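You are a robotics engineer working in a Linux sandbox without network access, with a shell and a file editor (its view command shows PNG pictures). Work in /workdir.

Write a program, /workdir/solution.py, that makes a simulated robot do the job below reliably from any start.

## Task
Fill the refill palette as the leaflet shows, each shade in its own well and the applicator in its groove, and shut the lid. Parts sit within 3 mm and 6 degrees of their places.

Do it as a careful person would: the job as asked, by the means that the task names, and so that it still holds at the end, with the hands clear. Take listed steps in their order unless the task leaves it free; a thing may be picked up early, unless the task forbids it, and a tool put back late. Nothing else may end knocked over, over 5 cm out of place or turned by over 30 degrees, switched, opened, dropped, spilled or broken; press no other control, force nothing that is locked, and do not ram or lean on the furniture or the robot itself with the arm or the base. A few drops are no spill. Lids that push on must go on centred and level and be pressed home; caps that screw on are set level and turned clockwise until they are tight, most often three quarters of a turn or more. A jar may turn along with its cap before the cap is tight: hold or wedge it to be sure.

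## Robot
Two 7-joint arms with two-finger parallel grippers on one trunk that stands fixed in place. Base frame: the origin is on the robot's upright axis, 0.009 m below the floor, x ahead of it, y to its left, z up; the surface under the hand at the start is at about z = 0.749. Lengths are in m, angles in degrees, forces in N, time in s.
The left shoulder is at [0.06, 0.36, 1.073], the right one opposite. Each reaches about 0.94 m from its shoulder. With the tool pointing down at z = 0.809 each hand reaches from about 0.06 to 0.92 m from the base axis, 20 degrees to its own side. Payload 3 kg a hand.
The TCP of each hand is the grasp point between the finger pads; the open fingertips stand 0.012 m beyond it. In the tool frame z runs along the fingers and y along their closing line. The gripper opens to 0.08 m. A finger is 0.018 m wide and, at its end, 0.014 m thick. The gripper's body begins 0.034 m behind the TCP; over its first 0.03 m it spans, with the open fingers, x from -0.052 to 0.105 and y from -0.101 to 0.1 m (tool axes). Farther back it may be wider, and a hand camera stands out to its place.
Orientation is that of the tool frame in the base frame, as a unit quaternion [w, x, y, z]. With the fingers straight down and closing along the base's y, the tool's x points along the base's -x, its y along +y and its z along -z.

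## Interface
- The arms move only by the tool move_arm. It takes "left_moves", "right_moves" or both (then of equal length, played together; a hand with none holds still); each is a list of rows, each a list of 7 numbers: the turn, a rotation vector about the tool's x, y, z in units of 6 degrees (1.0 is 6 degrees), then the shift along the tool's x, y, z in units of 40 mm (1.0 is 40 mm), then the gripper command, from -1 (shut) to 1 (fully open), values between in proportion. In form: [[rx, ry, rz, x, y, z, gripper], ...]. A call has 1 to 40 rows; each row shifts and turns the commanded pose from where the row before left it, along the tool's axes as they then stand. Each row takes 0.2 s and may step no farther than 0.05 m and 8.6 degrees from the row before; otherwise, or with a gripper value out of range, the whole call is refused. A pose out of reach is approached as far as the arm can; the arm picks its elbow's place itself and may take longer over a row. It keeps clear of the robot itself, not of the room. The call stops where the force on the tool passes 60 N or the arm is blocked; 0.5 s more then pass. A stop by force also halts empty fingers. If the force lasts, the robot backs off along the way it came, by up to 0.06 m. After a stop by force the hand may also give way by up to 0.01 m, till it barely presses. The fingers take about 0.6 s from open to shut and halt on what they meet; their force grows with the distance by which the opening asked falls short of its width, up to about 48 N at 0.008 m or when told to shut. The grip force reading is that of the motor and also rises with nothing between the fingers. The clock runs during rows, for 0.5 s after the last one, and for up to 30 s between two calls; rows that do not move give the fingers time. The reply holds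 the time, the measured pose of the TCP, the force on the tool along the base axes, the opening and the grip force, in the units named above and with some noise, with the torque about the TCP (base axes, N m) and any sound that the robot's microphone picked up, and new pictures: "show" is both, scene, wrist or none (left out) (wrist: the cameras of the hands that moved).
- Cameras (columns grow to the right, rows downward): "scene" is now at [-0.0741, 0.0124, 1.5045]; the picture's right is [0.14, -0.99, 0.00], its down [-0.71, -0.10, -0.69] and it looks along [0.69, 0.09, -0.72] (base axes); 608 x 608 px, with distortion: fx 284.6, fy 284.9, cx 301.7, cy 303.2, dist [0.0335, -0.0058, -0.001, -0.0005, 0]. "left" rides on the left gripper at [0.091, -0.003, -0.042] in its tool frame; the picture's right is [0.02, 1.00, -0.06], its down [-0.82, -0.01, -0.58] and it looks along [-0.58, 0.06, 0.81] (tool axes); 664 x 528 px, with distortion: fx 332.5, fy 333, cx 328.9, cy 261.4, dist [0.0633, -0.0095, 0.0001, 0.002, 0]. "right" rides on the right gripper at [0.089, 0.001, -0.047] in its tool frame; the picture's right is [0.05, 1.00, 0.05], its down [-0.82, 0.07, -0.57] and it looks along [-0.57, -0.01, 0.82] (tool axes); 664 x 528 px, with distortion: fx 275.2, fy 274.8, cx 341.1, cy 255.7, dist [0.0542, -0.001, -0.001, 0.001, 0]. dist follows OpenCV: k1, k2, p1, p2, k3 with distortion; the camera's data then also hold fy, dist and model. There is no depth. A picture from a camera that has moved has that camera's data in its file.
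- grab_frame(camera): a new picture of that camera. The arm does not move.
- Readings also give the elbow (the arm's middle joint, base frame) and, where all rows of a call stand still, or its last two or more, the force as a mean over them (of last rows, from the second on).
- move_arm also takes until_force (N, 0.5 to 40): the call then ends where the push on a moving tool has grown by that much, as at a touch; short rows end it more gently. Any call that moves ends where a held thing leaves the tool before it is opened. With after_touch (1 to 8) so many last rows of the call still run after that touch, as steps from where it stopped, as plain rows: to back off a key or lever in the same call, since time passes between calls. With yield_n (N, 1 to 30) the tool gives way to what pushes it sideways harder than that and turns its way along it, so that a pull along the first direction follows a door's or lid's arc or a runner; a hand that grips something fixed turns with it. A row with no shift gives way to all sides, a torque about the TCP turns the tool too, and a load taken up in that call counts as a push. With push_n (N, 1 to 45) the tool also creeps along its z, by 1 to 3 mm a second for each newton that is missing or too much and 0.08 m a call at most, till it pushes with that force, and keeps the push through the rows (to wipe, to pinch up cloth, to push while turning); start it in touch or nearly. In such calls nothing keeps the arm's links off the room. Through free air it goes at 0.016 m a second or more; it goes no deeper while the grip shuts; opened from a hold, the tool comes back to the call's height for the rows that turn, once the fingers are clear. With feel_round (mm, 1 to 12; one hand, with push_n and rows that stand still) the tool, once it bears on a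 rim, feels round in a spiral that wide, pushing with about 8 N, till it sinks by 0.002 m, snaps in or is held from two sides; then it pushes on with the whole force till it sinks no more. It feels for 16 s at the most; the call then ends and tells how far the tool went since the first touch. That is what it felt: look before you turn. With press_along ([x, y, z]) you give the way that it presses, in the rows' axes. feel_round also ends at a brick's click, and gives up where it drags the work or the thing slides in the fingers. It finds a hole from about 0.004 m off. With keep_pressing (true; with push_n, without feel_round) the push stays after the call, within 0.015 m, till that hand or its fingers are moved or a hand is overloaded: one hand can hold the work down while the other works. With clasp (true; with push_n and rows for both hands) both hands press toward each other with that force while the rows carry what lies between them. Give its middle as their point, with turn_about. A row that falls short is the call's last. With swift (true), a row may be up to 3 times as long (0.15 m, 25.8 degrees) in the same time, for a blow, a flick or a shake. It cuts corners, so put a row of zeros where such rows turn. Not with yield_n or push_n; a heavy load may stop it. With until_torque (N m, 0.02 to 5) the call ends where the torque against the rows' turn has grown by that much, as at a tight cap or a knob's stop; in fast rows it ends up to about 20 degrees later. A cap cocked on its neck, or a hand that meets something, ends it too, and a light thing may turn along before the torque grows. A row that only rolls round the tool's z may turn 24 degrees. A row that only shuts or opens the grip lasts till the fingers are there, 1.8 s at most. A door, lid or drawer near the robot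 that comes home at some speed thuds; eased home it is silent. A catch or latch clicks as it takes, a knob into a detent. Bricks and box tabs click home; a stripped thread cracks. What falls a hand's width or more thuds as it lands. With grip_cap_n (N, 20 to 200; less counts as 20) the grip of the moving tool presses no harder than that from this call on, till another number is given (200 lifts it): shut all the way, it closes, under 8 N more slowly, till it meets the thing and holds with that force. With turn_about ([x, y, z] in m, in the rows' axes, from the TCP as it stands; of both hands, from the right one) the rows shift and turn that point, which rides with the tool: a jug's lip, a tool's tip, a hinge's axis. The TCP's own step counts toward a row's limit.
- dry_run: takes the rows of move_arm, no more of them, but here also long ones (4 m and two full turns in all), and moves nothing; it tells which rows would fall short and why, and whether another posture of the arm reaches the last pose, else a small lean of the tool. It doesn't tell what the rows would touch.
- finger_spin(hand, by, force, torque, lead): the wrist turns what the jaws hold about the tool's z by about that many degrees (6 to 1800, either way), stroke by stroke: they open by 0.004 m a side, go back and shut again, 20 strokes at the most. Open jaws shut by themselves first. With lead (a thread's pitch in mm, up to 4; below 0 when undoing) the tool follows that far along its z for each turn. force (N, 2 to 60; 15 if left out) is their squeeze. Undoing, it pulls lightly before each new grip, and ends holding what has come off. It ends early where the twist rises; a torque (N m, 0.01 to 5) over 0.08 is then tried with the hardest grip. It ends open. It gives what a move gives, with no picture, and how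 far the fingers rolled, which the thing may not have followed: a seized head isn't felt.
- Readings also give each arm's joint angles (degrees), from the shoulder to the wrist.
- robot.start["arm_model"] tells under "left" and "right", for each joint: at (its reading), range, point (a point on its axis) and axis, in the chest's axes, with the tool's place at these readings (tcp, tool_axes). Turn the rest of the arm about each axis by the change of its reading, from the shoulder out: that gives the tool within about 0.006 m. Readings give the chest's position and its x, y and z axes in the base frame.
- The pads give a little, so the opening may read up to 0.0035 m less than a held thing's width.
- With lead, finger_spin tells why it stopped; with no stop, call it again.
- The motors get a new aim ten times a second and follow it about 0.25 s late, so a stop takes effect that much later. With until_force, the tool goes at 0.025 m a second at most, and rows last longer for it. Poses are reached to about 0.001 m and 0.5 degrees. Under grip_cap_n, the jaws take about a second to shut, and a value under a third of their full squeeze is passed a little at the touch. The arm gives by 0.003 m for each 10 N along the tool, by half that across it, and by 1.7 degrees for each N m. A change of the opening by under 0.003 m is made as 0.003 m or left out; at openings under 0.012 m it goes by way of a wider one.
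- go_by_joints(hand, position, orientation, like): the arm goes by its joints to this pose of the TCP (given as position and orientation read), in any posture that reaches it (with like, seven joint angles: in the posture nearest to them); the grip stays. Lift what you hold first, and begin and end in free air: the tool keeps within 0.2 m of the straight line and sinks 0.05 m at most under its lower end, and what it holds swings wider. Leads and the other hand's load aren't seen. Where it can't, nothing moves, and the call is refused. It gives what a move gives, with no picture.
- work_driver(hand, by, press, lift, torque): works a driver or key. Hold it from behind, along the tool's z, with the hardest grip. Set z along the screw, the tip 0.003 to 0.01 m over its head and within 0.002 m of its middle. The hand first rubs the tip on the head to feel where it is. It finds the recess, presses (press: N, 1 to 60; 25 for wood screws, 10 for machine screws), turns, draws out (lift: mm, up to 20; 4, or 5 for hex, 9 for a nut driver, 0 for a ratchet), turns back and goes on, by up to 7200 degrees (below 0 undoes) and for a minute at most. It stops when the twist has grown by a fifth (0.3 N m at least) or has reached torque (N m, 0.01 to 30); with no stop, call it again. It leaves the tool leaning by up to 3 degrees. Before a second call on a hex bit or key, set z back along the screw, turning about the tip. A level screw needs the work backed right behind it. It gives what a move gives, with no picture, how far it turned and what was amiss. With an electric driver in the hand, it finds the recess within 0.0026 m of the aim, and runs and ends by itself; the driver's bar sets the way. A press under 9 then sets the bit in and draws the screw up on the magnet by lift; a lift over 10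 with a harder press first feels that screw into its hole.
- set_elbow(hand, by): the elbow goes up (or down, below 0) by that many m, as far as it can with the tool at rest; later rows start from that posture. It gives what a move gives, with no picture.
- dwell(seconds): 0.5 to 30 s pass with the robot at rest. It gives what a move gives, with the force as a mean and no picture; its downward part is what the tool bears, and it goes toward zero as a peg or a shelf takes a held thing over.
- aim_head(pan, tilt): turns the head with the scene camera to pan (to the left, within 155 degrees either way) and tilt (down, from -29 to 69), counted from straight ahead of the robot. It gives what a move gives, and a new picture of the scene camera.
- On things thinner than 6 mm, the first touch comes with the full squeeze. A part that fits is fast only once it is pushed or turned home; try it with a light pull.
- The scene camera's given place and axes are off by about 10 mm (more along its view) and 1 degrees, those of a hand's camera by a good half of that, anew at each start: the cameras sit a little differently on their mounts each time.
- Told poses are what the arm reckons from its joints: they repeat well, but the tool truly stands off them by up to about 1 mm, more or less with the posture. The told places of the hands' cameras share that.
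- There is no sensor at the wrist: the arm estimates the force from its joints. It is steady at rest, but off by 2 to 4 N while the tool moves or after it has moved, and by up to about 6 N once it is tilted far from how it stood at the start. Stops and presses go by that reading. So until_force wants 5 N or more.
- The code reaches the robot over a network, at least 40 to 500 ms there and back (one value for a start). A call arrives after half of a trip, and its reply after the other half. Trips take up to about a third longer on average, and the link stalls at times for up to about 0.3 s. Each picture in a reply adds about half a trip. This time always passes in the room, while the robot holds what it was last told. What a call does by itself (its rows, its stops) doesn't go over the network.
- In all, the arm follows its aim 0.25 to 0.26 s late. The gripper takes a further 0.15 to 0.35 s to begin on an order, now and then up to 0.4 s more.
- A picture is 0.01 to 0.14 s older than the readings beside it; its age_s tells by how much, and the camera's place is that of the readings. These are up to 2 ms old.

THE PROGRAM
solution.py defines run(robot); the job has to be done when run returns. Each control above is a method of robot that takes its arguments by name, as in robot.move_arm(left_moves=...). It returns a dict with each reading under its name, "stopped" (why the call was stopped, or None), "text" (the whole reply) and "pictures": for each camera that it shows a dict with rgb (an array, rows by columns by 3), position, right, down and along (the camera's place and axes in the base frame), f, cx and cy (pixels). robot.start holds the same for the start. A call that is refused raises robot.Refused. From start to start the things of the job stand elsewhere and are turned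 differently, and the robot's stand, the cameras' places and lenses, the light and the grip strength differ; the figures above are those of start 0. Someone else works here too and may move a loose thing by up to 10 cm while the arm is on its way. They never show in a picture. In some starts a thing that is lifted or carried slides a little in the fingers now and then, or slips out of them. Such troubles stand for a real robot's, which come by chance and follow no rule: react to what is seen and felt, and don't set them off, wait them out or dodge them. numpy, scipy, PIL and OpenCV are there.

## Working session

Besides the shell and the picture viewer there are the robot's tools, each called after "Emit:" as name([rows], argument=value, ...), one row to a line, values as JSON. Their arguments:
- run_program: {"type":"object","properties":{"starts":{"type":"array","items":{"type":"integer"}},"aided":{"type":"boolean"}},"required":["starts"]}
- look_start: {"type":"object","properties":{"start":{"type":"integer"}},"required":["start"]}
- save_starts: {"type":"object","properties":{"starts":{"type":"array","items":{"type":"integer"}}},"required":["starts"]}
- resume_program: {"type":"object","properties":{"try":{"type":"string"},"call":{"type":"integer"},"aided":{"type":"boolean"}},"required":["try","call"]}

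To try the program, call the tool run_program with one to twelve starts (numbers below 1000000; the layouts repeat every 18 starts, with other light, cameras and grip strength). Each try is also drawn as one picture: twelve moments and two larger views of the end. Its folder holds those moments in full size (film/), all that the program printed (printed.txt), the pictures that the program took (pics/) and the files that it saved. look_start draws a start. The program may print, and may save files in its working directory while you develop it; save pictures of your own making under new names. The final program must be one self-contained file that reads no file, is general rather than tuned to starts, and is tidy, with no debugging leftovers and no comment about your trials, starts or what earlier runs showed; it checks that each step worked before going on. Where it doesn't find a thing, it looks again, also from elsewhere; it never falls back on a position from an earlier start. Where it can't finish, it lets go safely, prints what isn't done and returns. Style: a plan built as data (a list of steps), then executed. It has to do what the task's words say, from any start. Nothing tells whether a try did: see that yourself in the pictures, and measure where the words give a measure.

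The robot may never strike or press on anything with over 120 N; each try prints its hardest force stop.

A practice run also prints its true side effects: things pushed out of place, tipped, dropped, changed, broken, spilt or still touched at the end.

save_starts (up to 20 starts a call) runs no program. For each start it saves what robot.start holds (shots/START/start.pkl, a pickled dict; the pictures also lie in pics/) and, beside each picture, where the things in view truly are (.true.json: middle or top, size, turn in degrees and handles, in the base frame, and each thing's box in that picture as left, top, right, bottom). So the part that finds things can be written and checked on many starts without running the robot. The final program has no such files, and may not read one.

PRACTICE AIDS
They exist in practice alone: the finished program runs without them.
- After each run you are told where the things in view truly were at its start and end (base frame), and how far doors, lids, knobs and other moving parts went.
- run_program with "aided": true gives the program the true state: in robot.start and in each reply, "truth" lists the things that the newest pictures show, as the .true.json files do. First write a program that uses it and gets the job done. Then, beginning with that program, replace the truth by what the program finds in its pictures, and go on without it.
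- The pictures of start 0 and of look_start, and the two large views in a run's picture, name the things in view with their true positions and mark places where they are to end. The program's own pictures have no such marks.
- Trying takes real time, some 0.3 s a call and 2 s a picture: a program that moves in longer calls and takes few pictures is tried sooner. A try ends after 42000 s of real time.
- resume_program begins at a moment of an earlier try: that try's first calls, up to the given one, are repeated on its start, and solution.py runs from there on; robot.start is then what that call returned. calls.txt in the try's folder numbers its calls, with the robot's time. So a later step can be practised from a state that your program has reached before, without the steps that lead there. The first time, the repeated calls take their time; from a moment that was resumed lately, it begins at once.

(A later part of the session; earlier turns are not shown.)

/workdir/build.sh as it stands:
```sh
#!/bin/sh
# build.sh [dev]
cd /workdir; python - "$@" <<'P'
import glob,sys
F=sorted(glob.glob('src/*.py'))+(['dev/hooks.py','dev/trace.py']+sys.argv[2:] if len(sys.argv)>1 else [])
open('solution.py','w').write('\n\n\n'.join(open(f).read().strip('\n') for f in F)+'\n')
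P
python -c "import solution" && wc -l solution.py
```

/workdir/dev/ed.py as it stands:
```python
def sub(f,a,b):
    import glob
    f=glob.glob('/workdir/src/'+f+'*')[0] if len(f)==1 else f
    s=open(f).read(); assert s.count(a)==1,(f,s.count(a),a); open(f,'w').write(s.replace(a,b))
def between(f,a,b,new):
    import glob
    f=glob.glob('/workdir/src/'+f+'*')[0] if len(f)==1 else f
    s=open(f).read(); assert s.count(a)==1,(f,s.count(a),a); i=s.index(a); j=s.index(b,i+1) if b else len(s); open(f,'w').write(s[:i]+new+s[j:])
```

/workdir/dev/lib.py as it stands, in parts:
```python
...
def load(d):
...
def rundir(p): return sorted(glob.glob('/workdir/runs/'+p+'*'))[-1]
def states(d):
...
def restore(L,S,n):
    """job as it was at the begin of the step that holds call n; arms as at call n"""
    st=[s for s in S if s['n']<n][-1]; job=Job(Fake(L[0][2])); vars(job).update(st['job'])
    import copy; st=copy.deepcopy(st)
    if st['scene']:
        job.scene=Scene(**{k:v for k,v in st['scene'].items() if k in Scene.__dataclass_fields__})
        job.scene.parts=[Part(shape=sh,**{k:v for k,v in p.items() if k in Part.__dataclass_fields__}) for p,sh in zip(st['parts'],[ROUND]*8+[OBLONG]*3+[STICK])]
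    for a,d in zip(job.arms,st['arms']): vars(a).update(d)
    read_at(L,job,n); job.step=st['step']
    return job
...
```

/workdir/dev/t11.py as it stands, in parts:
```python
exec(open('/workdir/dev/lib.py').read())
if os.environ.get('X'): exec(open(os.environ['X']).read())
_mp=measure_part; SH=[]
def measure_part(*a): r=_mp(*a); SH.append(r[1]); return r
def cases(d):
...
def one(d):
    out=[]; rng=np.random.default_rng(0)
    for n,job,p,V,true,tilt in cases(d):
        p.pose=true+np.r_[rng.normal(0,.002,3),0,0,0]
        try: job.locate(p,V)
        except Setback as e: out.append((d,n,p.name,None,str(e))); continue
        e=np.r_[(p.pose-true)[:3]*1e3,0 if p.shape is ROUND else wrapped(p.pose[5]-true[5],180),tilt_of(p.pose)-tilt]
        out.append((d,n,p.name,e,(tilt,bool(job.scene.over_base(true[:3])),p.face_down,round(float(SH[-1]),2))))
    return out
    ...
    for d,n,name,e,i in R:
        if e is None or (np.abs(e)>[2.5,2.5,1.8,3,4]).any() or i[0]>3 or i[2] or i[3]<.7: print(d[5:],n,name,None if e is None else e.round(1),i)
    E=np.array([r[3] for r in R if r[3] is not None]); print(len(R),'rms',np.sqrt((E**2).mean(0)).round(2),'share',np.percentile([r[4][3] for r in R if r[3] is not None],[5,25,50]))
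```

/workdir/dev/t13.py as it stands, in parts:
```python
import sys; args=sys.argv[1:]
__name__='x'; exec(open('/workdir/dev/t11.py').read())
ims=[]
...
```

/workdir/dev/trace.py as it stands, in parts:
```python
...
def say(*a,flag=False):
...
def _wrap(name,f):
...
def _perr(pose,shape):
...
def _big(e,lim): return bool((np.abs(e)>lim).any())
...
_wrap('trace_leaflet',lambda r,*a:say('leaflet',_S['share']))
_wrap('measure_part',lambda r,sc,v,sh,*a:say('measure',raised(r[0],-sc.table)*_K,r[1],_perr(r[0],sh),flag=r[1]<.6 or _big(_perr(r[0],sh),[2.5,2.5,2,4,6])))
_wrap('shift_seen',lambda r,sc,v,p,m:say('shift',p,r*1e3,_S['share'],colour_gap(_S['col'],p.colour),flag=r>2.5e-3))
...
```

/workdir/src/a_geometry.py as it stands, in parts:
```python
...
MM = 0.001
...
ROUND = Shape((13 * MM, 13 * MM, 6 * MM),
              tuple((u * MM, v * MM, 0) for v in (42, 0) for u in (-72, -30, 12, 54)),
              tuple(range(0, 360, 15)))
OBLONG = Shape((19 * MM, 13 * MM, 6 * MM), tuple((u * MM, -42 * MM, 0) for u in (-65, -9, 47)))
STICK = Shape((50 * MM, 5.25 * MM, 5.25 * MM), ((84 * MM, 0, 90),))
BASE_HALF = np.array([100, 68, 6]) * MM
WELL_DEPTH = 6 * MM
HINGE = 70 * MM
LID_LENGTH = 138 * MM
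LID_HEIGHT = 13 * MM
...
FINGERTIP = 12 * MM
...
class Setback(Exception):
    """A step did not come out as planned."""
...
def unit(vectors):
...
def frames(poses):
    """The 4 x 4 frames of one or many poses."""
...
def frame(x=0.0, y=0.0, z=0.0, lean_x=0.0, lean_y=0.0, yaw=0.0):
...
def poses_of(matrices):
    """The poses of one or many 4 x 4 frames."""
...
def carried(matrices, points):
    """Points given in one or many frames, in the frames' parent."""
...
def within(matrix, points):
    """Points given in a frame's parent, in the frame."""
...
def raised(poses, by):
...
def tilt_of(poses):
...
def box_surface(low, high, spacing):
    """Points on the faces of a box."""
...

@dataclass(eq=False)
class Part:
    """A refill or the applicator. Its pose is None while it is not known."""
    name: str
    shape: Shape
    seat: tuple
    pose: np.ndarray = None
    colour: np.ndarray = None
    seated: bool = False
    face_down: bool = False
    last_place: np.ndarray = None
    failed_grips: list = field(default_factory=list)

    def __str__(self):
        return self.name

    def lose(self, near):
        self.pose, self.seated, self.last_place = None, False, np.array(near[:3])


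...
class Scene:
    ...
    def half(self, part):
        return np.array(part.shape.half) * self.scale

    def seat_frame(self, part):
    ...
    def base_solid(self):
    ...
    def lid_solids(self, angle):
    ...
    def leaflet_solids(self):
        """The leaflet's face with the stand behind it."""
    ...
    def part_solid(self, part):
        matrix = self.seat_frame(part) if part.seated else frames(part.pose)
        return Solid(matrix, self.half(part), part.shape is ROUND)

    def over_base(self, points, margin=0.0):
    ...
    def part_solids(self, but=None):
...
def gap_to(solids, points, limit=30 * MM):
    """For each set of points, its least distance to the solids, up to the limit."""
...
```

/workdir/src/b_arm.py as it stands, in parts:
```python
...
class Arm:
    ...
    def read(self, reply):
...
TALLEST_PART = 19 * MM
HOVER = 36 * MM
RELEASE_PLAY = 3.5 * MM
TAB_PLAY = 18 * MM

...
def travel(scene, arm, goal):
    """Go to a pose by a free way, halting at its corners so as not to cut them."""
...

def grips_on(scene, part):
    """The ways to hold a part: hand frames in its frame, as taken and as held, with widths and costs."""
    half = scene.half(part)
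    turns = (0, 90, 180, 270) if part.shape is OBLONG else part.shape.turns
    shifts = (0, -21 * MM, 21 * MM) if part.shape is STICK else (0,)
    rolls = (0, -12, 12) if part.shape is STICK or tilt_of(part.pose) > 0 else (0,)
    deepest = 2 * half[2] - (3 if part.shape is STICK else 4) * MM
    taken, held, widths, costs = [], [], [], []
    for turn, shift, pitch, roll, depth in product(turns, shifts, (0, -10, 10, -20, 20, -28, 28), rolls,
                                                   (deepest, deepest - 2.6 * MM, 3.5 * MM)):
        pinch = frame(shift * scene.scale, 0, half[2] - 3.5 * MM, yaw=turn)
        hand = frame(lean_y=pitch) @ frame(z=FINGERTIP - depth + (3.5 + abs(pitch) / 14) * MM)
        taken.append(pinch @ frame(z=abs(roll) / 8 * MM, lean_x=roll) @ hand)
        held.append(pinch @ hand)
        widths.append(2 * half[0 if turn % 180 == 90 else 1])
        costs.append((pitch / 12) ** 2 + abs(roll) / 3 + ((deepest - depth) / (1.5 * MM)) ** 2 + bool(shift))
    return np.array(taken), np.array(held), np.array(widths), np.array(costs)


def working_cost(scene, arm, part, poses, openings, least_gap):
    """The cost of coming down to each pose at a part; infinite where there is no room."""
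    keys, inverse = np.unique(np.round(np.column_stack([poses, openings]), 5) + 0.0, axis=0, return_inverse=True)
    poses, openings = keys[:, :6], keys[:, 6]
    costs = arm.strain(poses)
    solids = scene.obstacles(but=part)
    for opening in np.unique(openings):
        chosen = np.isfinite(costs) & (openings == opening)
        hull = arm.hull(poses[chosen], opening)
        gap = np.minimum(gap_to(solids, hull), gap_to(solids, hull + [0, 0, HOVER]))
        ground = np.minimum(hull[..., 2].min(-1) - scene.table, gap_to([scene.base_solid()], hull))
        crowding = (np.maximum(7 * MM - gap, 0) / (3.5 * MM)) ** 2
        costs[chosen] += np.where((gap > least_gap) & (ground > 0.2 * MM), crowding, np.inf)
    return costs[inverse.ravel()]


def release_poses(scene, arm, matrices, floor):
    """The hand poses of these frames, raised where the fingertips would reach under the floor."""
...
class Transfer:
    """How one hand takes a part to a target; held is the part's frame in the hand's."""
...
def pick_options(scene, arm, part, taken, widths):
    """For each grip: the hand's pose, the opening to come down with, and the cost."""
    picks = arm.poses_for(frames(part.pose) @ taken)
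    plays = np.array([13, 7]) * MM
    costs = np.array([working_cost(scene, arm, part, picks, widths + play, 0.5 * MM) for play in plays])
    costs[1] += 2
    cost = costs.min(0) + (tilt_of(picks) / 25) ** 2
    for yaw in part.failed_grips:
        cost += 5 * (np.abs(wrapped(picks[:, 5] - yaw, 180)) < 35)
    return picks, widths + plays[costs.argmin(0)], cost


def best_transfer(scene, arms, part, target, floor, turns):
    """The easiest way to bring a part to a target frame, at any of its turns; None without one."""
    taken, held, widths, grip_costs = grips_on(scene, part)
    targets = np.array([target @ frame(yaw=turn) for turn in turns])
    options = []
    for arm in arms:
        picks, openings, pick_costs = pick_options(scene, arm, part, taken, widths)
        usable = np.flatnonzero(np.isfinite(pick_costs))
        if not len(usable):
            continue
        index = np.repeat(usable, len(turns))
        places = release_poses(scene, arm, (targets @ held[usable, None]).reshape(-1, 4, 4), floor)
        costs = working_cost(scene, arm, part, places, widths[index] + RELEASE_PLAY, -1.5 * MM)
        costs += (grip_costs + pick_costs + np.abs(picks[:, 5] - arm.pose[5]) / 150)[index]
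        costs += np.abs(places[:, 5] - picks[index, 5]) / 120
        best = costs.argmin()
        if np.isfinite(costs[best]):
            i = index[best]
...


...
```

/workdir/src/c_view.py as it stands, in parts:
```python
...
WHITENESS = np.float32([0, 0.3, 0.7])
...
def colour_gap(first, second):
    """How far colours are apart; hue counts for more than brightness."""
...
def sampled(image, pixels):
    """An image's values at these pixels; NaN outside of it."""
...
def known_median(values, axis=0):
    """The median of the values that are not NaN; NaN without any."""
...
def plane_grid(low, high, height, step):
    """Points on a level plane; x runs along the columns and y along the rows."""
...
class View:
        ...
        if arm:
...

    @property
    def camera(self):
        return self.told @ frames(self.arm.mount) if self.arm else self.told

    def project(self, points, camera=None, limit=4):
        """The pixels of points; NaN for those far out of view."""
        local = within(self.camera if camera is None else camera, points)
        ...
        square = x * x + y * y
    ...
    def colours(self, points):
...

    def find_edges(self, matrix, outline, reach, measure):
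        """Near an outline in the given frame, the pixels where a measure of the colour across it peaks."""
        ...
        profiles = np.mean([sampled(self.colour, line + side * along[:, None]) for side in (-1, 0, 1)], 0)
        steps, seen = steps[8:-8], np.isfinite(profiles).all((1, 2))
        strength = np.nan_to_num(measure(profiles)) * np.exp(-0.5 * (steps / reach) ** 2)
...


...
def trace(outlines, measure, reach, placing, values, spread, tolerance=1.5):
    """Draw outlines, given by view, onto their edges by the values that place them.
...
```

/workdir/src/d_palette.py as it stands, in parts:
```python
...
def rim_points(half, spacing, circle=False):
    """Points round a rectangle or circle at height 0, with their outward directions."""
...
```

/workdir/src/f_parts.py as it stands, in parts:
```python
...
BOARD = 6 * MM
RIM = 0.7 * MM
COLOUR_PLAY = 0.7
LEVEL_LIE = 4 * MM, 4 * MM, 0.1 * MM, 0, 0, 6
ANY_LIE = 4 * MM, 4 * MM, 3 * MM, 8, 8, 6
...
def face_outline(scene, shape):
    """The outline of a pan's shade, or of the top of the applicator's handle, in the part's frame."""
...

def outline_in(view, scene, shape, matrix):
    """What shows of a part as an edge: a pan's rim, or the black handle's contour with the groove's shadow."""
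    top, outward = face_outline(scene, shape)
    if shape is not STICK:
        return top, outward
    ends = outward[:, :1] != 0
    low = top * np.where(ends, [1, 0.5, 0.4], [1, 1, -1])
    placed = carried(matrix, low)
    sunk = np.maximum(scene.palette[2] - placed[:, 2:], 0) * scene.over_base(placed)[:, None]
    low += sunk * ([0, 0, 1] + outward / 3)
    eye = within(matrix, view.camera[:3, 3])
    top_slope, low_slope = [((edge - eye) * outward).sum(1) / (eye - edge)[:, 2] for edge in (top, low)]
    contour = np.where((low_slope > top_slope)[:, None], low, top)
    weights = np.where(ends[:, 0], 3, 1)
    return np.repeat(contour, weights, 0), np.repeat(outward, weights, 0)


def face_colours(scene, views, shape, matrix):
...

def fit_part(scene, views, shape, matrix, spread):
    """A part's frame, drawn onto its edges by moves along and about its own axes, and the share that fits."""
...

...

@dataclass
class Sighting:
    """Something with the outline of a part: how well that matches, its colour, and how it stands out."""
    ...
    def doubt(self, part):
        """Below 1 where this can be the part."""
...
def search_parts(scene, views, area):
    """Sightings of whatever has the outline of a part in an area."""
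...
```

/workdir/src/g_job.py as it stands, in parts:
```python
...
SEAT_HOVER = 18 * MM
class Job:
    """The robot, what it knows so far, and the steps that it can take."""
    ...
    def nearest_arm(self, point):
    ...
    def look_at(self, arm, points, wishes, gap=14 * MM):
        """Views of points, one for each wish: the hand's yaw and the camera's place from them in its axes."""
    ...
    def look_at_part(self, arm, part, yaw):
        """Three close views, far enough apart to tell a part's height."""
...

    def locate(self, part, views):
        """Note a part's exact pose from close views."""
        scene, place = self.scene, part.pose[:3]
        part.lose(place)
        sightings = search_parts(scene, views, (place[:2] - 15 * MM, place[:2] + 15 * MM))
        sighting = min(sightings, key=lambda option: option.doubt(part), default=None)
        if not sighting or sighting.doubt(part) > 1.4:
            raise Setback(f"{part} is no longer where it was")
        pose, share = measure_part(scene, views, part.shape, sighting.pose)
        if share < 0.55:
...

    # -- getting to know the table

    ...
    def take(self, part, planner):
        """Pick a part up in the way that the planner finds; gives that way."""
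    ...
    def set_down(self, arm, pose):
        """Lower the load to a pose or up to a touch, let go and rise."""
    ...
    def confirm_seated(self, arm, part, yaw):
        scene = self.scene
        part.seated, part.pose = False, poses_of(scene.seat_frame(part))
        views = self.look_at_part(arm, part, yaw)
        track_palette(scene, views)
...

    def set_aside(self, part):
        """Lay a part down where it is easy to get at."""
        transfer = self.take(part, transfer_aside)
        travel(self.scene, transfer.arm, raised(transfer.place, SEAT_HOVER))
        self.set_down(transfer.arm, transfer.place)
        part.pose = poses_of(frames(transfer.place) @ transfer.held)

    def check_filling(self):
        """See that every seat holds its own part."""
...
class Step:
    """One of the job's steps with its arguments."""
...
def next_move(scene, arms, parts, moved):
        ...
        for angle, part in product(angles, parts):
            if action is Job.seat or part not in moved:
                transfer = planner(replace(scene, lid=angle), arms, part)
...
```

```bash
cd /workdir && python - <<'P'
exec(open('/workdir/dev/ed.py').read())
# ---- lies
sub('a','''@dataclass(eq=False)
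class Part:
    """A refill or the applicator. Its pose is None while it is not known."""
''','''# How a pan can lie: its own frame within an upright one. Standing, its face looks along +y.
FACE_UP, FACE_DOWN, ON_SIDE = frame(), frame(lean_x=180), frame(lean_x=-90)
ON_END = ON_SIDE @ frame(yaw=90)


@dataclass(eq=False)
class Part:
    """A refill or the applicator, with the pose of its upright frame; that is None while it is not known."""
''')
sub('a',"    face_down: bool = False\n","    lie: np.ndarray = field(default_factory=lambda: FACE_UP)\n")
sub('a',"    def lose(self, near):\n        self.pose, self.seated, self.last_place = None, False, np.array(near[:3])",'''    @property
    def standing(self):
        return self.lie is ON_SIDE or self.lie is ON_END

    def lose(self, near):
        self.pose, self.seated, self.last_place = None, False, np.array(near[:3])''')
sub('a',"return np.array(part.shape.half) * self.scale","return np.abs(part.lie[:3, :3] @ part.shape.half) * self.scale")
sub('a',"self.half(part), part.shape is ROUND)","self.half(part), part.shape is ROUND and not part.standing)")
between('b',"def grips_on(","def working_cost(",'''def grips_on(scene, part):
    """The ways to hold a part: hand frames in its upright frame, as taken and as held, with widths and costs."""
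    half = scene.half(part)
    turns = (90, 270) if part.standing else (0, 90, 180, 270) if part.shape is OBLONG else part.shape.turns
    shifts = np.arange(-28, 29, 7) * MM if part.shape is STICK else (0,)
    rolls = (0, -12, 12) if part.shape is STICK or tilt_of(part.pose) > 0 else (0,)
    deepest = 2 * half[2] - (3 if part.shape is STICK else 4) * MM
    depths = deepest, deepest - 2.6 * MM, max(deepest - 5 * MM, 3.3 * MM)
    taken, held, widths, costs = [], [], [], []
    for turn, shift, pitch, roll, depth in product(turns, shifts, (0, -10, 10, -20, 20, -28, 28), rolls, depths):
        pinch = frame(shift * scene.scale, 0, PINCH_HEIGHT, yaw=turn)
        height = half[2] - depth - PINCH_HEIGHT + abs(pitch) / 14 * MM
        hand = frame(lean_y=pitch) @ frame(z=height + FINGERTIP)
        taken.append(pinch @ frame(z=abs(roll) / 8 * MM, lean_x=roll) @ hand)
        held.append(pinch @ hand)
        widths.append(2 * half[0 if turn % 180 == 90 else 1])
        costs.append((pitch / 12) ** 2 + abs(roll) / 3 + ((deepest - depth) / (1.5 * MM)) ** 2 + (shift / 0.02) ** 2)
    return np.array(taken), np.array(held), np.array(widths), np.array(costs)


''')
sub('b',"HOVER = 36 * MM\n","HOVER = 36 * MM\nPINCH_HEIGHT = 2.3 * MM\n")
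sub('b','''    plays = np.array([13, 7]) * MM
    costs = np.array([working_cost(scene, arm, part, picks, widths + play, 0.5 * MM) for play in plays])
    costs[1] += 2
''','''    plays, least_gaps, extra_costs = np.array([13, 7, 4.5]) * MM, (0.5 * MM, 0.5 * MM, -MM), (0, 2, 9)
    costs = np.array([working_cost(scene, arm, part, picks, widths + play, gap) + extra
                      for play, gap, extra in zip(plays, least_gaps, extra_costs)])
''')
between('b',"def best_transfer(","@dataclass\nclass Swing",'''def best_transfer(scene, arms, part, targets, floor):
    """The easiest way to bring a part to any of the target frames; None without one."""
    taken, held, widths, grip_costs = grips_on(scene, part)
    hands = np.array(targets) @ held[:, None]
    level = np.abs(hands[..., 2, 1]) < 0.02
    options = []
    for arm in arms:
        picks, openings, pick_costs = pick_options(scene, arm, part, taken, widths)
        grip, target = np.nonzero(np.isfinite(pick_costs)[:, None] & level & (hands[..., 2, 2] > 0.6))
        if not len(grip):
            continue
        places = release_poses(scene, arm, hands[grip, target], floor)
        costs = working_cost(scene, arm, part, places, widths[grip] + RELEASE_PLAY, -1.5 * MM)
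        costs += (grip_costs + pick_costs + np.abs(picks[:, 5] - arm.pose[5]) / 150)[grip]
        costs += np.abs(places[:, 5] - picks[grip, 5]) / 120 + (tilt_of(places) / 30) ** 4
        best = costs.argmin()
        if np.isfinite(costs[best]):
            chosen = grip[best]
            options.append(Transfer(costs[best], arm, np.linalg.inv(held[chosen]), picks[chosen], places[best],
                                    widths[chosen], openings[chosen]))
    return min(options, key=lambda option: option.cost, default=None)


def transfer_to_seat(scene, arms, part):
    """A way to bring a part to its seat; None without one, or while another part lies there."""
    seat, half = scene.seat_frame(part), scene.half(part)
    if part.lie is not FACE_UP or gap_to(scene.part_solids(but=part), carried(seat, box_surface(-half, half, 4 * MM))) < MM:
        return None
    return best_transfer(scene, arms, part, [seat @ frame(yaw=turn) for turn in part.shape.turns], scene.palette[2])


def aside_frames(scene, part):
    """Ways to let a part go at the origin: level if it lies face up, else tipped so that it topples on by a quarter."""
    _, width, height = scene.half(part)
    tip = 0 if part.lie is FACE_UP else 55 if part.standing else 77
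    tipped = frame(z=width * np.sin(np.radians(tip)) + height * np.cos(np.radians(tip)), lean_x=tip)
    turns = part.shape.turns if part.lie is FACE_DOWN else (0,)
    return np.array([frame(yaw=yaw) @ tipped @ frame(yaw=turn) for yaw in range(0, 360, 30) for turn in turns])


def transfer_aside(scene, arms, part):
    """A way to lay a part on a free spot near the robot; None without one."""
    rim = box_surface((-1, -1, 0), (1, 1, 1), 1)
    rim = rim[(rim[:, 2] == 0) & rim.any(1)] * (BASE_HALF * scene.scale + 55 * MM)
    beside = carried(frames(scene.palette), rim) * [1, 1, 0] + [0, 0, scene.table]
    solids = scene.lid_solids(None) + scene.leaflet_solids() + scene.part_solids(but=part) + [scene.base_solid()]
    column = np.outer(np.arange(12) * 0.01, [0, 0, 1])
    room = min(scene.half(part)[0] + 25 * MM, 50 * MM)

    def remoteness(spot):
        return max(np.linalg.norm(spot - arm.shoulder) for arm in arms)

    for spot in sorted(scene.free_spots, key=remoteness)[:3] + sorted(beside, key=remoteness):
        if gap_to(solids, spot + column, 2 * room) > room:
            transfer = best_transfer(scene, arms, part, frame(*spot) @ aside_frames(scene, part), spot[2])
            if transfer:
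                return transfer
    return None


def note_laid_aside(part, transfer):
    """Note where and how a part comes to lie when it is let go at the end of a transfer."""
    released = frames(transfer.place) @ transfer.held
    part.pose = poses_of(released)
    if part.lie is not FACE_UP:
        part.pose[5] = np.degrees(np.arctan2(part.pose[4], part.pose[3]))
        part.lie = FACE_UP if part.standing else ON_SIDE
    part.pose[3:5] = 0


''')
# ---- profiles
between('c',"    def find_edges(","        steps, seen = steps[8:-8]",'''    def pixel_size(self, matrix):
        return np.linalg.norm(matrix[:3, 3] - self.camera[:3, 3]) / self.focal[0]

    def across(self, matrix, outline):
        """The pixels of an outline in the given frame, and its outward directions in the picture."""
        points, outward = outline
        pixels, beside, ahead = [self.project(carried(matrix, points + step * MM))
                                 for step in (0, outward, np.cross(outward, [0, 0, 1]))]
        normals = unit(ahead - pixels)[:, ::-1] * [1, -1]
        return pixels, normals * np.sign(((beside - pixels) * normals).sum(-1, keepdims=True))

    def profiles(self, pixels, normals, steps):
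        """The colours at these steps across an outline."""
        line = pixels[:, None] + steps[:, None] * normals[:, None]
        return np.mean([sampled(self.colour, line + normals[:, None, ::-1] * [side, -side]) for side in (-1, 0, 1)], 0)

    def find_edges(self, matrix, outline, reach, measure):
        """Near an outline in the given frame, the pixels where a measure of the colour across it peaks."""
        points, pixel_size = outline[0], self.pixel_size(matrix)
        pixels, normals = self.across(matrix, outline)
        reach = np.ceil(np.clip(reach / pixel_size, 2, 12))
        steps = np.arange(-reach - 2, reach + 2.1, 0.25)
        profiles = self.profiles(pixels, normals, steps)
''')
between('f',"def outline_in(","    ends = outward[:, :1]",'''def outline_in(view, scene, shape, matrix):
    """What shows of a part as an edge: a lying pan's rim, both ends of a standing one, or the handle's contour."""
    points, outward = face_outline(scene, shape)
    eye = within(matrix, view.camera[:3, 3])
    if shape is STICK:
        return handle_contour(scene, matrix, eye)
    if matrix[2, 2] > 0.5:
        return points, outward
    points, outward = np.vstack([points, points * [1, 1, -1]]), np.vstack([outward, outward])
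    shown = (((eye - points) * outward).sum(1) > 0) | (eye[2] / points[:, 2] > 1)
    return points[shown], outward[shown]


def handle_contour(scene, matrix, eye):
    """The contour of the black handle from an eye in its frame; in the groove, the shadow there adds to it."""
    top, outward = face_outline(scene, STICK)
''')
sub('f',"    eye = within(matrix, view.camera[:3, 3])\n    top_slope","    top_slope")
between('f',"def fit_part(","@dataclass",'''def fit_part(scene, views, shape, matrix, spread, lie=FACE_UP):
    """A part's upright frame, drawn onto its edges by moves along and about its axes, and the share that fits."""
    spread = np.multiply(spread, [1, 1, 1, shape is not STICK, 1, shape is not ROUND or lie is not FACE_UP])
    outlines = {view: outline_in(view, scene, shape, matrix @ lie) for view in views}
    measure, reach = (rise_in_light, 5 * MM) if shape is STICK else (first_change, 3.5 * MM)
    change, share, _ = trace(outlines, measure, reach, lambda trial: matrix @ frames(trial) @ lie,
                             np.zeros(6), spread, tolerance=2)
    return matrix @ frames(change), share


def rim_shine(scene, views, shape, matrix):
    """By how much the edge of a pan's face outshines what lies on both sides of it, in the best view."""
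    shines = []
    for view in views:
        steps = np.linspace(-3.5, 3.5, 29) * MM / view.pixel_size(matrix)
        light = view.profiles(*view.across(matrix, face_outline(scene, shape)), steps) @ WHITENESS
        ridge = light[:, 6:-6].max(1) - np.maximum(light[:, :4].max(1), light[:, -4:].max(1))
        shines.append(np.percentile(np.nan_to_num(ridge), 80))
    return max(shines)


def measure_lying(scene, views, part):
    """A part that lies flat or perched near its last place: the share of its outline that fits, its pose and lie."""
    shape, place = part.shape, part.last_place[:2]
    sightings = search_parts(scene, views, (place - 18 * MM, place + 18 * MM))
    sighting = min(sightings, key=lambda option: option.doubt(part), default=None)
    if not sighting or sighting.doubt(part) > 1.4:
        return 0, None, FACE_UP
    pose = sighting.pose
    sight = np.mean([view.camera[:3, 3] for view in views], 0) - pose[:3]
    lowest = scene.table + shape.half[2] * scene.scale
    levels = [frame(*pose[:3] + sight / sight[2] * (lowest + layers * BOARD - pose[2]), yaw=pose[5])
              for layers in range(4)]
    levels = [fit_part(scene, views, shape, level, LEVEL_SPREAD) for level in levels]
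    tilted = [fit_part(scene, views, shape, level, FREE_SPREAD) for level, _ in levels]
    (level, level_share), (free, share) = [max(fits, key=lambda fit: fit[1]) for fits in (levels, tilted)]
    least_tilt = 0.75 * np.degrees(BOARD / (2 * shape.half[0]))
    matrix = level if level_share > share - 0.1 or tilt_of(poses_of(free)) < least_tilt else free
    face_up = shape is STICK or rim_shine(scene, views, shape, free) > LEAST_SHINE
    return share, poses_of(matrix), FACE_UP if face_up else FACE_DOWN


def measure_standing(scene, views, part):
    """A pan that stands on its edge near its last place: the share of its outline that fits, its pose and lie."""
    shape = part.shape
    offsets = np.vstack([plane_grid((-0.018, -0.018), (0.019, 0.019), layers * BOARD, 2 * MM).reshape(-1, 3)
                         for layers in range(3)])
    options = []
    for lie, yaw in product((ON_SIDE,) if shape is ROUND else (ON_SIDE, ON_END), range(0, 180, 10)):
        upright = frame(*part.last_place[:2], scene.table + scene.half(replace(part, lie=lie))[2], yaw=yaw)
        scores, gaps = 0, []
        for view in views:
            outline = outline_in(view, scene, shape, upright @ lie)
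            step = view.across(upright @ lie, outline)[1] * 1.3 * MM / view.pixel_size(upright)
            pixels = view.project(carried(upright @ lie, outline[0]) + offsets[:, None])
            change = colour_gap(sampled(view.colour, pixels + step), sampled(view.colour, pixels - step))
            scores += np.nan_to_num(np.tanh(change / 0.15)).mean(1)
            gaps.append(colour_gap(view.colours(upright[:3, 3] + offsets) - view.arm.white, part.colour))
        scores *= known_median(np.array(gaps)) < COLOUR_PLAY
        options.append((scores.max(), frame(*offsets[scores.argmax()]) @ upright, lie))
    options.sort(key=lambda option: -option[0])
    fits = [(*fit_part(scene, views, shape, upright, STANDING_SPREAD, lie), lie) for score, upright, lie in options[:4] if score]
    if not fits:
        return 0, None, FACE_UP
    upright, share, lie = max(fits, key=lambda fit: fit[1])
    upright = max(upright, upright @ frame(yaw=180), key=lambda way: rim_shine(scene, views, shape, way @ lie))
    return share, poses_of(upright), lie


def measure_part(scene, views, part):
    """From close views: the share of a part's outline that fits, its exact pose, and how it lies."""
    lying = measure_lying(scene, views, part)
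    if part.shape is STICK or lying[0] > 0.85:
        return lying
    return max(lying, measure_standing(scene, views, part), key=lambda option: option[0])


''')
s=open('src/f_parts.py').read().replace('LEVEL_LIE','LEVEL_SPREAD').replace('ANY_LIE','FREE_SPREAD').replace("FREE_SPREAD = ","STANDING_SPREAD = 3 * MM, 3 * MM, 1.5 * MM, 0, 0, 6\nFREE_SPREAD = ").replace("COLOUR_PLAY = ","LEAST_SHINE = 0.05\nCOLOUR_PLAY = "); open('src/f_parts.py','w').write(s)
sub('f',"found, share = fit_part(scene, views, part.shape, matrix, LEVEL_SPREAD)","found, share = fit_part(scene, views, part.shape, matrix, LEVEL_SPREAD, part.lie if part.standing else FACE_UP)")
between('g',"    def locate(","    # -- getting to know",'''    def locate(self, part, views):
        """Note a part's exact pose and how it lies, from close views."""
        part.lose(part.pose)
        share, pose, lie = measure_part(self.scene, views, part)
        if share < 0.6:
            raise Setback(f"{part} is no longer where it was")
        part.pose, part.lie = pose, lie

''')
between('g',"    def set_aside(","    def check_filling(",'''    def set_aside(self, part):
        """Lay a part down where it is easy to get at; unless it lies face up, turn it on by a quarter."""
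        transfer = self.take(part, transfer_aside)
        travel(self.scene, transfer.arm, raised(transfer.place, SEAT_HOVER))
        self.set_down(transfer.arm, transfer.place)
        note_laid_aside(part, transfer)

''')
sub('g',"            part.pose = poses_of(frames(transfer.place) @ transfer.held)\n","            note_laid_aside(part, transfer)\n")
sub('g',"if action is Job.seat or part not in moved:","if action is Job.seat or part.lie is not FACE_UP or part not in moved:")
sub('g',"part.seated, part.pose = False, poses_of(scene.seat_frame(part))\n        views","part.seated, part.pose = False, poses_of(scene.seat_frame(part))\n        views")
between('/workdir/dev/trace.py',"_wrap('measure_part'","\n",'''def _lie(l): return 'up' if l is FACE_UP else 'down' if l is FACE_DOWN else 'side' if l is ON_SIDE else 'end'
_wrap('rim_shine',lambda r,*a:_S.setdefault('shine',[]).append(r))
_wrap('measure_part',lambda r,sc,v,p:say('nomeasure',flag=True) if r[1] is None else say('measure',raised(r[1],-sc.table)*_K,r[0],_lie(r[2]),*_S.pop('shine',[]),_perr(r[1],p.shape),flag=r[0]<.7 or r[2] is not FACE_UP or _big(_perr(r[1],p.shape),[2.5,2.5,2,4,6])))''')
P
cat > dev/inject2.py <<'P'
# turn every pan face down on purpose, and photograph it
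def _flip(job,part):
    global rim_shine
    o=rim_shine; rim_shine=lambda *a:-o(*a)
    try:
        part.lie=FACE_DOWN if not part.standing else part.lie
        while part.lie is not FACE_UP: job.set_aside(part)
    finally: rim_shine=o
    _flipped.add(part.name)
    arm=job.nearest_arm(part.pose); job.locate(part,job.look_at_part(arm,part,arm.pose[5])); _top(job,part)
def _top(job,part):
    arm=job.nearest_arm(part.pose); job.robot.tag='top '+part.name
    job.look_at(arm,carried(frames(part.pose), rim_points(job.scene.half(part), 20 * MM)[0]),[(arm.pose[5],0,0,.14)])
_flipped=set(); _mp=make_plan; _tries=Counter()
def make_plan(job):
    sc=job.scene
    if not sc or any(p.pose is None for p in sc.parts): return _mp(job)
    P=sorted(sc.parts[:8],key=lambda p:np.ptp(p.colour)-p.colour.mean()/2); P=[p for p in P[:3]+P[-1:]+sc.parts[8:11] if p.name not in _flipped and _tries[p.name]<3]
    if P: _tries[P[0].name]+=1
    return [Step(_top,(p,)) for p in P[:1]]+[Step(_flip,(p,)) for p in P[:1]]
P
python - <<'P'
exec(open('/workdir/dev/ed.py').read())
sub('/workdir/dev/t11.py',"SH.append(r[1])","SH.append(r[0])")
sub('/workdir/dev/t11.py',"p.face_down","'' if p.lie is FACE_UP else 'down' if p.lie is FACE_DOWN else 'standing'")
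sub('/workdir/dev/t11.py',"or i[0]>3 or","or")
sub('/workdir/dev/lib.py',"    for a,d in zip(job.arms","        for p in job.scene.parts: p.lie=[l for l in(FACE_UP,FACE_DOWN,ON_SIDE,ON_END) if np.allclose(l,p.lie)][0]\n    for a,d in zip(job.arms")
P
python dev/t11.py 016 018; cat > dev/q.py <<'P'
exec(open('/workdir/dev/lib.py').read()); import time
for d in '018_start7','018_start9':
    d=rundir(d); L=load(d); S=states(d); job=restore(L,S,len(L)-1); sc=job.scene; t0=time.time(); t=transfer_to_seat(sc,job.arms,sc.parts[11]); print(t and (t.cost,t.opening),time.time()-t0)
    job=restore(L,S,[s['n'] for s in S if s['step'].startswith('seat')][0]+1); sc=job.scene
    for p in sc.parts[6:10]:
        p.lie=FACE_DOWN
        for _ in range(2):
            t0=time.time(); t=transfer_aside(sc,job.arms,p); print(p,t and (round(t.cost,1),t.arm.name,t.pick[3:].round(),t.place.round(3)),round(time.time()-t0,1))
            if t: note_laid_aside(p,t)
    break
P
python dev/q.py
```

```text
016_start0 271 eyeshadow 5 [-0.4  0.7  0.8  0.  10.4] (0, True, '', 0.88)
016_start2 372 oblong refill 3 [-0.   0.6  0.1 -0.1  0. ] (0, True, 'down', 0.82)
016_start4 386 oblong refill 3 [ 1.1 -0.5  1.2  0.7  0. ] (0, False, 'down', 0.94)
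018_start7 602 applicator [  0.4   0.5  -1.9 -41.8 -93. ] (93, True, '', 0.89)
018_start9 280 eyeshadow 4 [  0.3  -0.   -0.6   0.  -90. ] (90, True, 'standing', 0.97)
018_start9 290 eyeshadow 4 [ -0.5   0.6  -0.1   0.  -90. ] (90, True, 'standing', 0.96)
018_start9 497 oblong refill 3 [0.4 0.4 0.1 0.3 0. ] (0, False, 'down', 0.95)
018_start9 577 applicator [ 0.5 -0.4 -2.2 -0.4 -7. ] (7, True, '', 0.86)
149 rms [ 0.73  0.54  0.65  3.43 12.96] share [0.834 0.9   0.96 ]
None 7.725862741470337
eyeshadow 7 (np.float64(14.4), 'left', array([-28.,   0., -90.]), array([  0.504,  -0.002,   0.76 ,  49.   ,   0.   , -90.   ])) 2.1
eyeshadow 7 (np.float64(6.0), 'left', array([-20.,   0., -90.]), array([  0.504,   0.005,   0.755,  35.   ,   0.   , -90.   ])) 0.3
eyeshadow 8 (np.float64(14.5), 'left', array([-27.,  -7., -75.]), array([  0.465,   0.145,   0.76 ,  49.   ,   0.   , -90.   ])) 1.6
eyeshadow 8 (np.float64(6.3), 'left', array([-20.,   0., -90.]), array([  0.465,   0.151,   0.755,  35.   ,   0.   , -90.   ])) 0.3
oblong refill 1 (np.float64(17.8), 'left', array([-26., -10., -70.]), array([   0.65 ,   -0.107,    0.76 ,    0.   ,  -49.   , -180.   ])) 0.3
oblong refill 1 (np.float64(7.4), 'right', array([  0.,  20., 180.]), array([  0.657,  -0.105,   0.755, -17.5  , -30.311, 150.   ])) 0.3
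oblong refill 2 (np.float64(37.3), 'right', array([28., -5., 80.]), array([  0.568,   0.186,   0.762,   0.   , -49.   , 180.   ])) 0.3
oblong refill 2 (np.float64(8.9), 'left', array([   0.,   10., -180.]), array([   0.578,    0.184,    0.755,   22.5  ,  -38.971, -150.   ])) 0.4
```

```bash
cd /workdir && python - <<'P'
exec(open('/workdir/dev/ed.py').read())
sub('b',"""    shifts = np.arange(-28, 29, 7) * MM if part.shape is STICK else (0,)
""","""    shifts = [0]
    if part.shape is STICK:
        to_seat = within(frames(part.pose), scene.seat_frame(part)[:3, 3])[0] * scene.over_base(part.pose[:3])
        shifts += [side * BETWEEN_ROWS * scene.scale + np.clip(to_seat, -9 * MM, 9 * MM) for side in (-1, 1)]
""")
sub('b',"frame(shift * scene.scale, 0, PINCH","frame(shift, 0, PINCH")
sub('a',"WELL_DEPTH = 6 * MM\n","WELL_DEPTH = 6 * MM\nBETWEEN_ROWS = 21 * MM\n")
between('b',"    if part.lie is not FACE_UP or gap_to","def aside_frames",'''    taken = gap_to(scene.part_solids(but=part), carried(seat, box_surface(-half, half, 4 * MM))) < MM
    if taken or part.lie is not FACE_UP:
        return None
    targets = [seat @ frame(yaw=turn) for turn in part.shape.turns]
    return (best_transfer(scene, arms, part, targets, scene.palette[2])
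            or best_transfer(scene, arms, part, targets, scene.palette[2] + WELL_DEPTH * scene.scale))


''')
sub('f',"LEAST_SHINE = 0.05","LEAST_SHINE = 0.02")
P
python dev/q.py | head -1; ./build.sh dev dev/inject2.py
```

```text
(np.float64(22.51505595103348), np.float64(0.014636838613563968)) 5.155332088470459
1890 solution.py
```

Emit:
run_program(starts=[6,10], aided=true)

```text
start 6: the program ran to its end; ended at 624 s after 364 calls; force stops 0; side effects: none; picture: runs/019_start6/film.png
truly, at the start (base frame, m): refill palette middle [0.646, 0.025, 0.741], turned -92.0 degrees; eyeshadow refill middle [0.601, 0.274, 0.746], turned -102.0 degrees; eyeshadow refill middle [0.728, 0.206, 0.746], turned -42.0 degrees; eyeshadow refill middle [0.604, -0.195, 0.746], turned 95.0 degrees; eyeshadow refill middle [0.679, -0.194, 0.746], turned 152.0 degrees; eyeshadow refill middle [0.634, -0.129, 0.746], turned -177.0 degrees; eyeshadow refill middle [0.633, -0.233, 0.746], turned 134.0 degrees; eyeshadow refill middle [0.777, 0.222, 0.746], turned 10.0 degrees; eyeshadow refill middle [0.701, 0.328, 0.741], turned 94.0 degrees; bronzer refill middle [0.68, 0.185, 0.746], turned -60.0 degrees; blush refill middle [0.716, -0.129, 0.746], turned 132.0 degrees; highlighter refill middle [0.763, 0.281, 0.746], turned -117.0 degrees; applicator middle [0.744, -0.282, 0.746], turned 149.0 degrees; shade board middle [0.692, 0.234, 0.738], turned -88.0 degrees; shade board middle [0.695, -0.197, 0.738], turned -103.0 degrees; refill palette lid middle [0.77, 0.021, 0.782], turned to 140.0 degrees (shut 0.0, open 140.0)
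truly, at the end (base frame, m): refill palette middle [0.647, 0.024, 0.741], turned -92.0 degrees; eyeshadow refill middle [0.601, 0.274, 0.746], turned -102.0 degrees; eyeshadow refill middle [0.728, 0.208, 0.746], turned -108.0 degrees; eyeshadow refill middle [0.607, -0.196, 0.746], turned -30.0 degrees; eyeshadow refill middle [0.632, -0.128, 0.746], turned -139.0 degrees; eyeshadow refill middle [0.402, 0.177, 0.747], turned -2.0 degrees; eyeshadow refill middle [0.633, -0.233, 0.746], turned 134.0 degrees; eyeshadow refill middle [0.777, 0.222, 0.746], turned 10.0 degrees; eyeshadow refill middle [0.701, 0.328, 0.741], turned 94.0 degrees; bronzer refill middle [0.681, -0.196, 0.746], turned -144.0 degrees; blush refill middle [0.716, -0.129, 0.746], turned 132.0 degrees; highlighter refill middle [0.763, 0.284, 0.746], turned 179.0 degrees; applicator middle [0.744, -0.282, 0.746], turned 149.0 degrees
truly, parts that move: refill palette lid turns from 0 (shut) to 140 (open) degrees: 140 at the start, 140 to 140 on the way, 140 at the end
 flip eyeshadow 5: it is no longer where it was
 flip eyeshadow 5: there is no room to take it
 flip eyeshadow 5: there is no room to take it
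 flip oblong refill 2: there is no room to take it
 flip oblong refill 2: there is no room to take it
 flip oblong refill 2: there is no room to take it
Not done: the lid is not shut; not seated: eyeshadow 1, eyeshadow 2, eyeshadow 3, eyeshadow 4, eyeshadow 5, eyeshadow 6, eyeshadow 7, eyeshadow 8, oblong refill 1, oblong refill 2, oblong refill 3, applicator.

start 10: the program ran to its end; ended at 925 s after 456 calls; force stops 0; side effects: none; picture: runs/019_start10/film.png
truly, at the start (base frame, m): refill palette middle [0.644, -0.031, 0.754], turned -70.0 degrees; eyeshadow refill middle [0.572, -0.232, 0.758], turned 5.0 degrees; eyeshadow refill middle [0.564, 0.179, 0.76], turned -89.0 degrees; eyeshadow refill middle [0.687, 0.146, 0.76], turned -168.0 degrees; eyeshadow refill middle [0.651, 0.256, 0.76], turned 160.0 degrees; eyeshadow refill middle [0.642, -0.278, 0.76], turned 123.0 degrees; eyeshadow refill middle [0.638, -0.21, 0.76], turned 42.0 degrees; eyeshadow refill middle [0.774, -0.26, 0.76], turned -162.0 degrees; eyeshadow refill middle [0.74, 0.148, 0.76], turned 161.0 degrees; highlighter refill middle [0.789, -0.138, 0.754], turned 176.0 degrees; blush refill middle [0.559, 0.104, 0.754], turned -137.0 degrees; bronzer refill middle [0.604, 0.275, 0.76], turned -168.0 degrees; applicator middle [0.759, -0.3, 0.759], turned -159.0 degrees; shade board middle [0.669, 0.21, 0.751], turned -106.0 degrees; refill palette lid middle [0.763, 0.012, 0.797], turned to 140.0 degrees (shut 0.0, open 140.0); shade board middle [0.706, -0.247, 0.751], turned -83.0 degrees
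truly, at the end (base frame, m): refill palette middle [0.645, -0.032, 0.754], turned -70.0 degrees; eyeshadow refill middle [0.572, -0.232, 0.757], turned 4.0 degrees; eyeshadow refill middle [0.566, 0.181, 0.76], turned -94.0 degrees; eyeshadow refill middle [0.687, 0.146, 0.76], turned -168.0 degrees; eyeshadow refill middle [0.488, 0.057, 0.754], turned -98.0 degrees; eyeshadow refill middle [0.644, -0.278, 0.76], turned 123.0 degrees; eyeshadow refill middle [0.64, -0.209, 0.76], turned -101.0 degrees; eyeshadow refill middle [0.531, -0.069, 0.754], turned 117.0 degrees; eyeshadow refill middle [0.74, 0.148, 0.76], turned 161.0 degrees; highlighter refill middle [0.69, -0.149, 0.754], turned 9.0 degrees; blush refill middle [0.561, 0.105, 0.754], turned 119.0 degrees; bronzer refill middle [0.604, 0.275, 0.76], turned -168.0 degrees; applicator middle [0.761, -0.3, 0.759], turned -159.0 degrees
truly, parts that move: refill palette lid turns from 0 (shut) to 140 (open) degrees: 140 at the start, 140 to 140 on the way, 140 at the end
 flip eyeshadow 4: it is no longer where it was
 flip eyeshadow 4: it is no longer where it was
 flip oblong refill 1: it is no longer where it was
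 flip oblong refill 1: oblong refill 1 is no longer where it was
 flip oblong refill 1: oblong refill 1 is no longer where it was
 flip oblong refill 3: there is no room to take it
 flip oblong refill 3: there is no room to take it
 flip oblong refill 3: there is no room to take it
Not done: the lid is not shut; not seated: eyeshadow 1, eyeshadow 2, eyeshadow 3, eyeshadow 4, eyeshadow 5, eyeshadow 6, eyeshadow 7, eyeshadow 8, oblong refill 1, oblong refill 2, oblong refill 3, applicator.
```

```bash
cd /workdir && for d in runs/019*; do grep -E "STEP| measure|nomeas|FAILED|touch" $d/trace.txt | tail -n +7 | grep -v "STEP  *top" | awk '{$1=$1};1' | cut -c1-110 | head -32; done
```

```text
64 STEP flip eyeshadow 6 cpu 26
! 72 measure [ 638.3 -210. 12.1 0. 0. 0. ] 0.95 down 0.61 [0.3 0. 0.6 0. 0. ]
! 91 measure [482.6 66.4 13.7 0. 0. 29.3] 0.93 side 0.05 0.00 0.06 [ -0.4 0.4 1.2 0. -90. ]
! 110 measure [ 638.4 -209.8 12.2 0. 0. 0. ] 0.92 down 0.01 [ -0.6 -0.8 0.7 0. -180. ]
115 STEP flip eyeshadow 4 cpu 34
! 121 measure [651.5 255.9 12.8 0. 0. 0. ] 1.00 down 1.34 [ 0.5 -0.1 1.3 0. 0. ]
! 142 measure [484.5 65.5 13.2 0. 0. 29.9] 0.96 side 0.08 0.01 0.11 [ 0.5 0.5 0.7 0. -90. ]
! 148 FAILED flip eyeshadow 4
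148 STEP let go cpu 41
148 STEP find parts cpu 41
154 STEP flip eyeshadow 4 cpu 42
! 160 measure [484.3 65.8 13.7 0. 0. 31.3] 0.85 side 0.03 0.01 0.11 [ 0.3 0.8 1.2 0. -90. ]
! 164 FAILED flip eyeshadow 4
164 STEP let go cpu 46
164 STEP find parts cpu 46
170 STEP flip eyeshadow 4 cpu 47
! 176 measure [485.2 64.8 12.8 0. 0. 31. ] 0.92 side 0.02 0.03 0.83 [ 1.2 -0.2 0.3 0. -90. ]
! 194 measure [488.6 56.9 6.5 0. 0. 0. ] 0.99 down 0.02 [ 0.6 -0.1 1. 0. -180. ]
198 STEP flip eyeshadow 2 cpu 52
! 204 measure [564.5 179.1 12.8 0. 0. 0. ] 1.00 down 0.26 [0.5 0.1 1.3 0. 0. ]
! 222 measure [531.1 -75.8 14.1 0. 0. 120.1] 0.95 side 0.01 0.02 0.05 [ 1.1 0.2 1.6 0. -90. ]
239 measure [566.8 180.5 12.7 0. 0. 0. ] 1.00 up 0.27 [ 0.8 -0.5 1.2 0. 0. ]
244 STEP flip eyeshadow 7 cpu 61
! 250 measure [ 775.3 -260.9 12. 0. 0. 0. ] 0.94 down 0.72 [ 1.3 -0.9 0.5 0. 0. ]
! 270 measure [530. -73.6 13. 0. 0. 179.9] 0.84 side 0.04 -0.00 0.09 [ 1. -0.6 0.5 0. -90. ]
! 287 measure [532.3 -69.6 6.2 0. 0. 0. ] 0.80 down -0.00 0.01 0.00 [ 1.3 -0.6 0.6 0. -180. ]
291 STEP flip oblong refill 1 cpu 70
! 297 measure [ 790.1 -137.8 6.4 0. 0. -4.6] 0.96 down 0.18 [ 1.1 0.2 0.9 -0.6 0. ]
310 touch flip oblong refill 1 [ 0.6 -0.8 6.1]
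! 318 measure [ 689.3 -153.9 6.1 0. 0. 4.3] 0.97 down 0.44 [ 0.3 -1.9 0.5 -5.7 0. ]
! 321 FAILED flip oblong refill 1
321 STEP let go cpu 75
67 STEP flip eyeshadow 5 cpu 26
! 74 measure [ 633.9 -129. 12.3 0. 0. 0. ] 0.93 down 0.55 [-0.1 -0. 1.1 0. 0. ]
! 96 measure [530.2 173.9 13.1 0. 0. -1.6] 0.91 side 0.02 0.01 0.18 [ 0.2 0.9 0.9 0. -90. ]
! 99 FAILED flip eyeshadow 5
99 STEP let go cpu 34
99 STEP find parts cpu 34
105 STEP flip eyeshadow 5 cpu 35
! 105 FAILED flip eyeshadow 5
105 STEP let go cpu 36
106 STEP flip eyeshadow 5 cpu 36
! 106 FAILED flip eyeshadow 5
106 STEP let go cpu 37
108 STEP flip eyeshadow 2 cpu 37
! 114 measure [727.6 206.4 12.3 0. 0. 0. ] 1.00 down 0.31 [-0.4 0.4 1.1 0. 0. ]
! 136 measure [ 632.2 -132.6 18.8 0. 0. 119.9] 0.94 side 0.02 0.01 0.05 [ 0.2 0.4 0.6 0. -90. ]
154 measure [727.5 207.6 12.2 0. 0. 0. ] 1.00 up 0.56 [-0.5 -0.4 1. 0. 0. ]
159 STEP flip eyeshadow 4 cpu 47
! 165 measure [ 679.7 -193.7 11.7 0. 0. 0. ] 1.00 down 1.32 [0.7 0.3 0.5 0. 0. ]
! 184 measure [ 632.2 -125.9 18. 0. 0. -150.1] 0.96 side 0.03 0.18 0.01 [ 0.2 0.1 -0.2 0. -90. ]
! 203 measure [ 633.1 -128.3 11.6 0. 0. 0. ] 0.97 down 0.01 [ 1.1 -0.3 0.3 0. -180. ]
207 STEP flip eyeshadow 3 cpu 56
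! 213 measure [ 604.6 -194.5 11.7 0. 0. 0. ] 0.90 down 0.77 [0.6 0.5 0.5 0. 0. ]
! 233 measure [ 675.6 -191.9 17.8 0. 0. -120.1] 0.97 side 0.05 0.04 0.01 [ 0.6 0.1 -0.4 0. -90. ]
! 252 measure [ 608.4 -196.6 11.7 0. 0. 0. ] 0.93 up 0.03 [ 1.4 -0.6 0.5 0. -180. ]
257 STEP flip oblong refill 1 cpu 65
! 265 measure [680.3 184.6 11.8 0. 0. 119.9] 0.99 down 0.99 [ 0.3 -0.4 0.6 -0.1 0. ]
! 285 measure [ 681.9 -195.4 18.3 0. 0. 30.3] 0.85 side 0.76 0.08 0.74 [ -0.1 0.6 0.1 0.3 -90. ]
! 304 measure [ 681.3 -196.1 12.1 0. 0. 36.3] 0.99 up 0.05 [ 0.3 -0.1 0.8 0.3 -180. ]
308 STEP flip oblong refill 2 cpu 74
! 308 FAILED flip oblong refill 2
308 STEP let go cpu 75
309 STEP flip oblong refill 2 cpu 75
```

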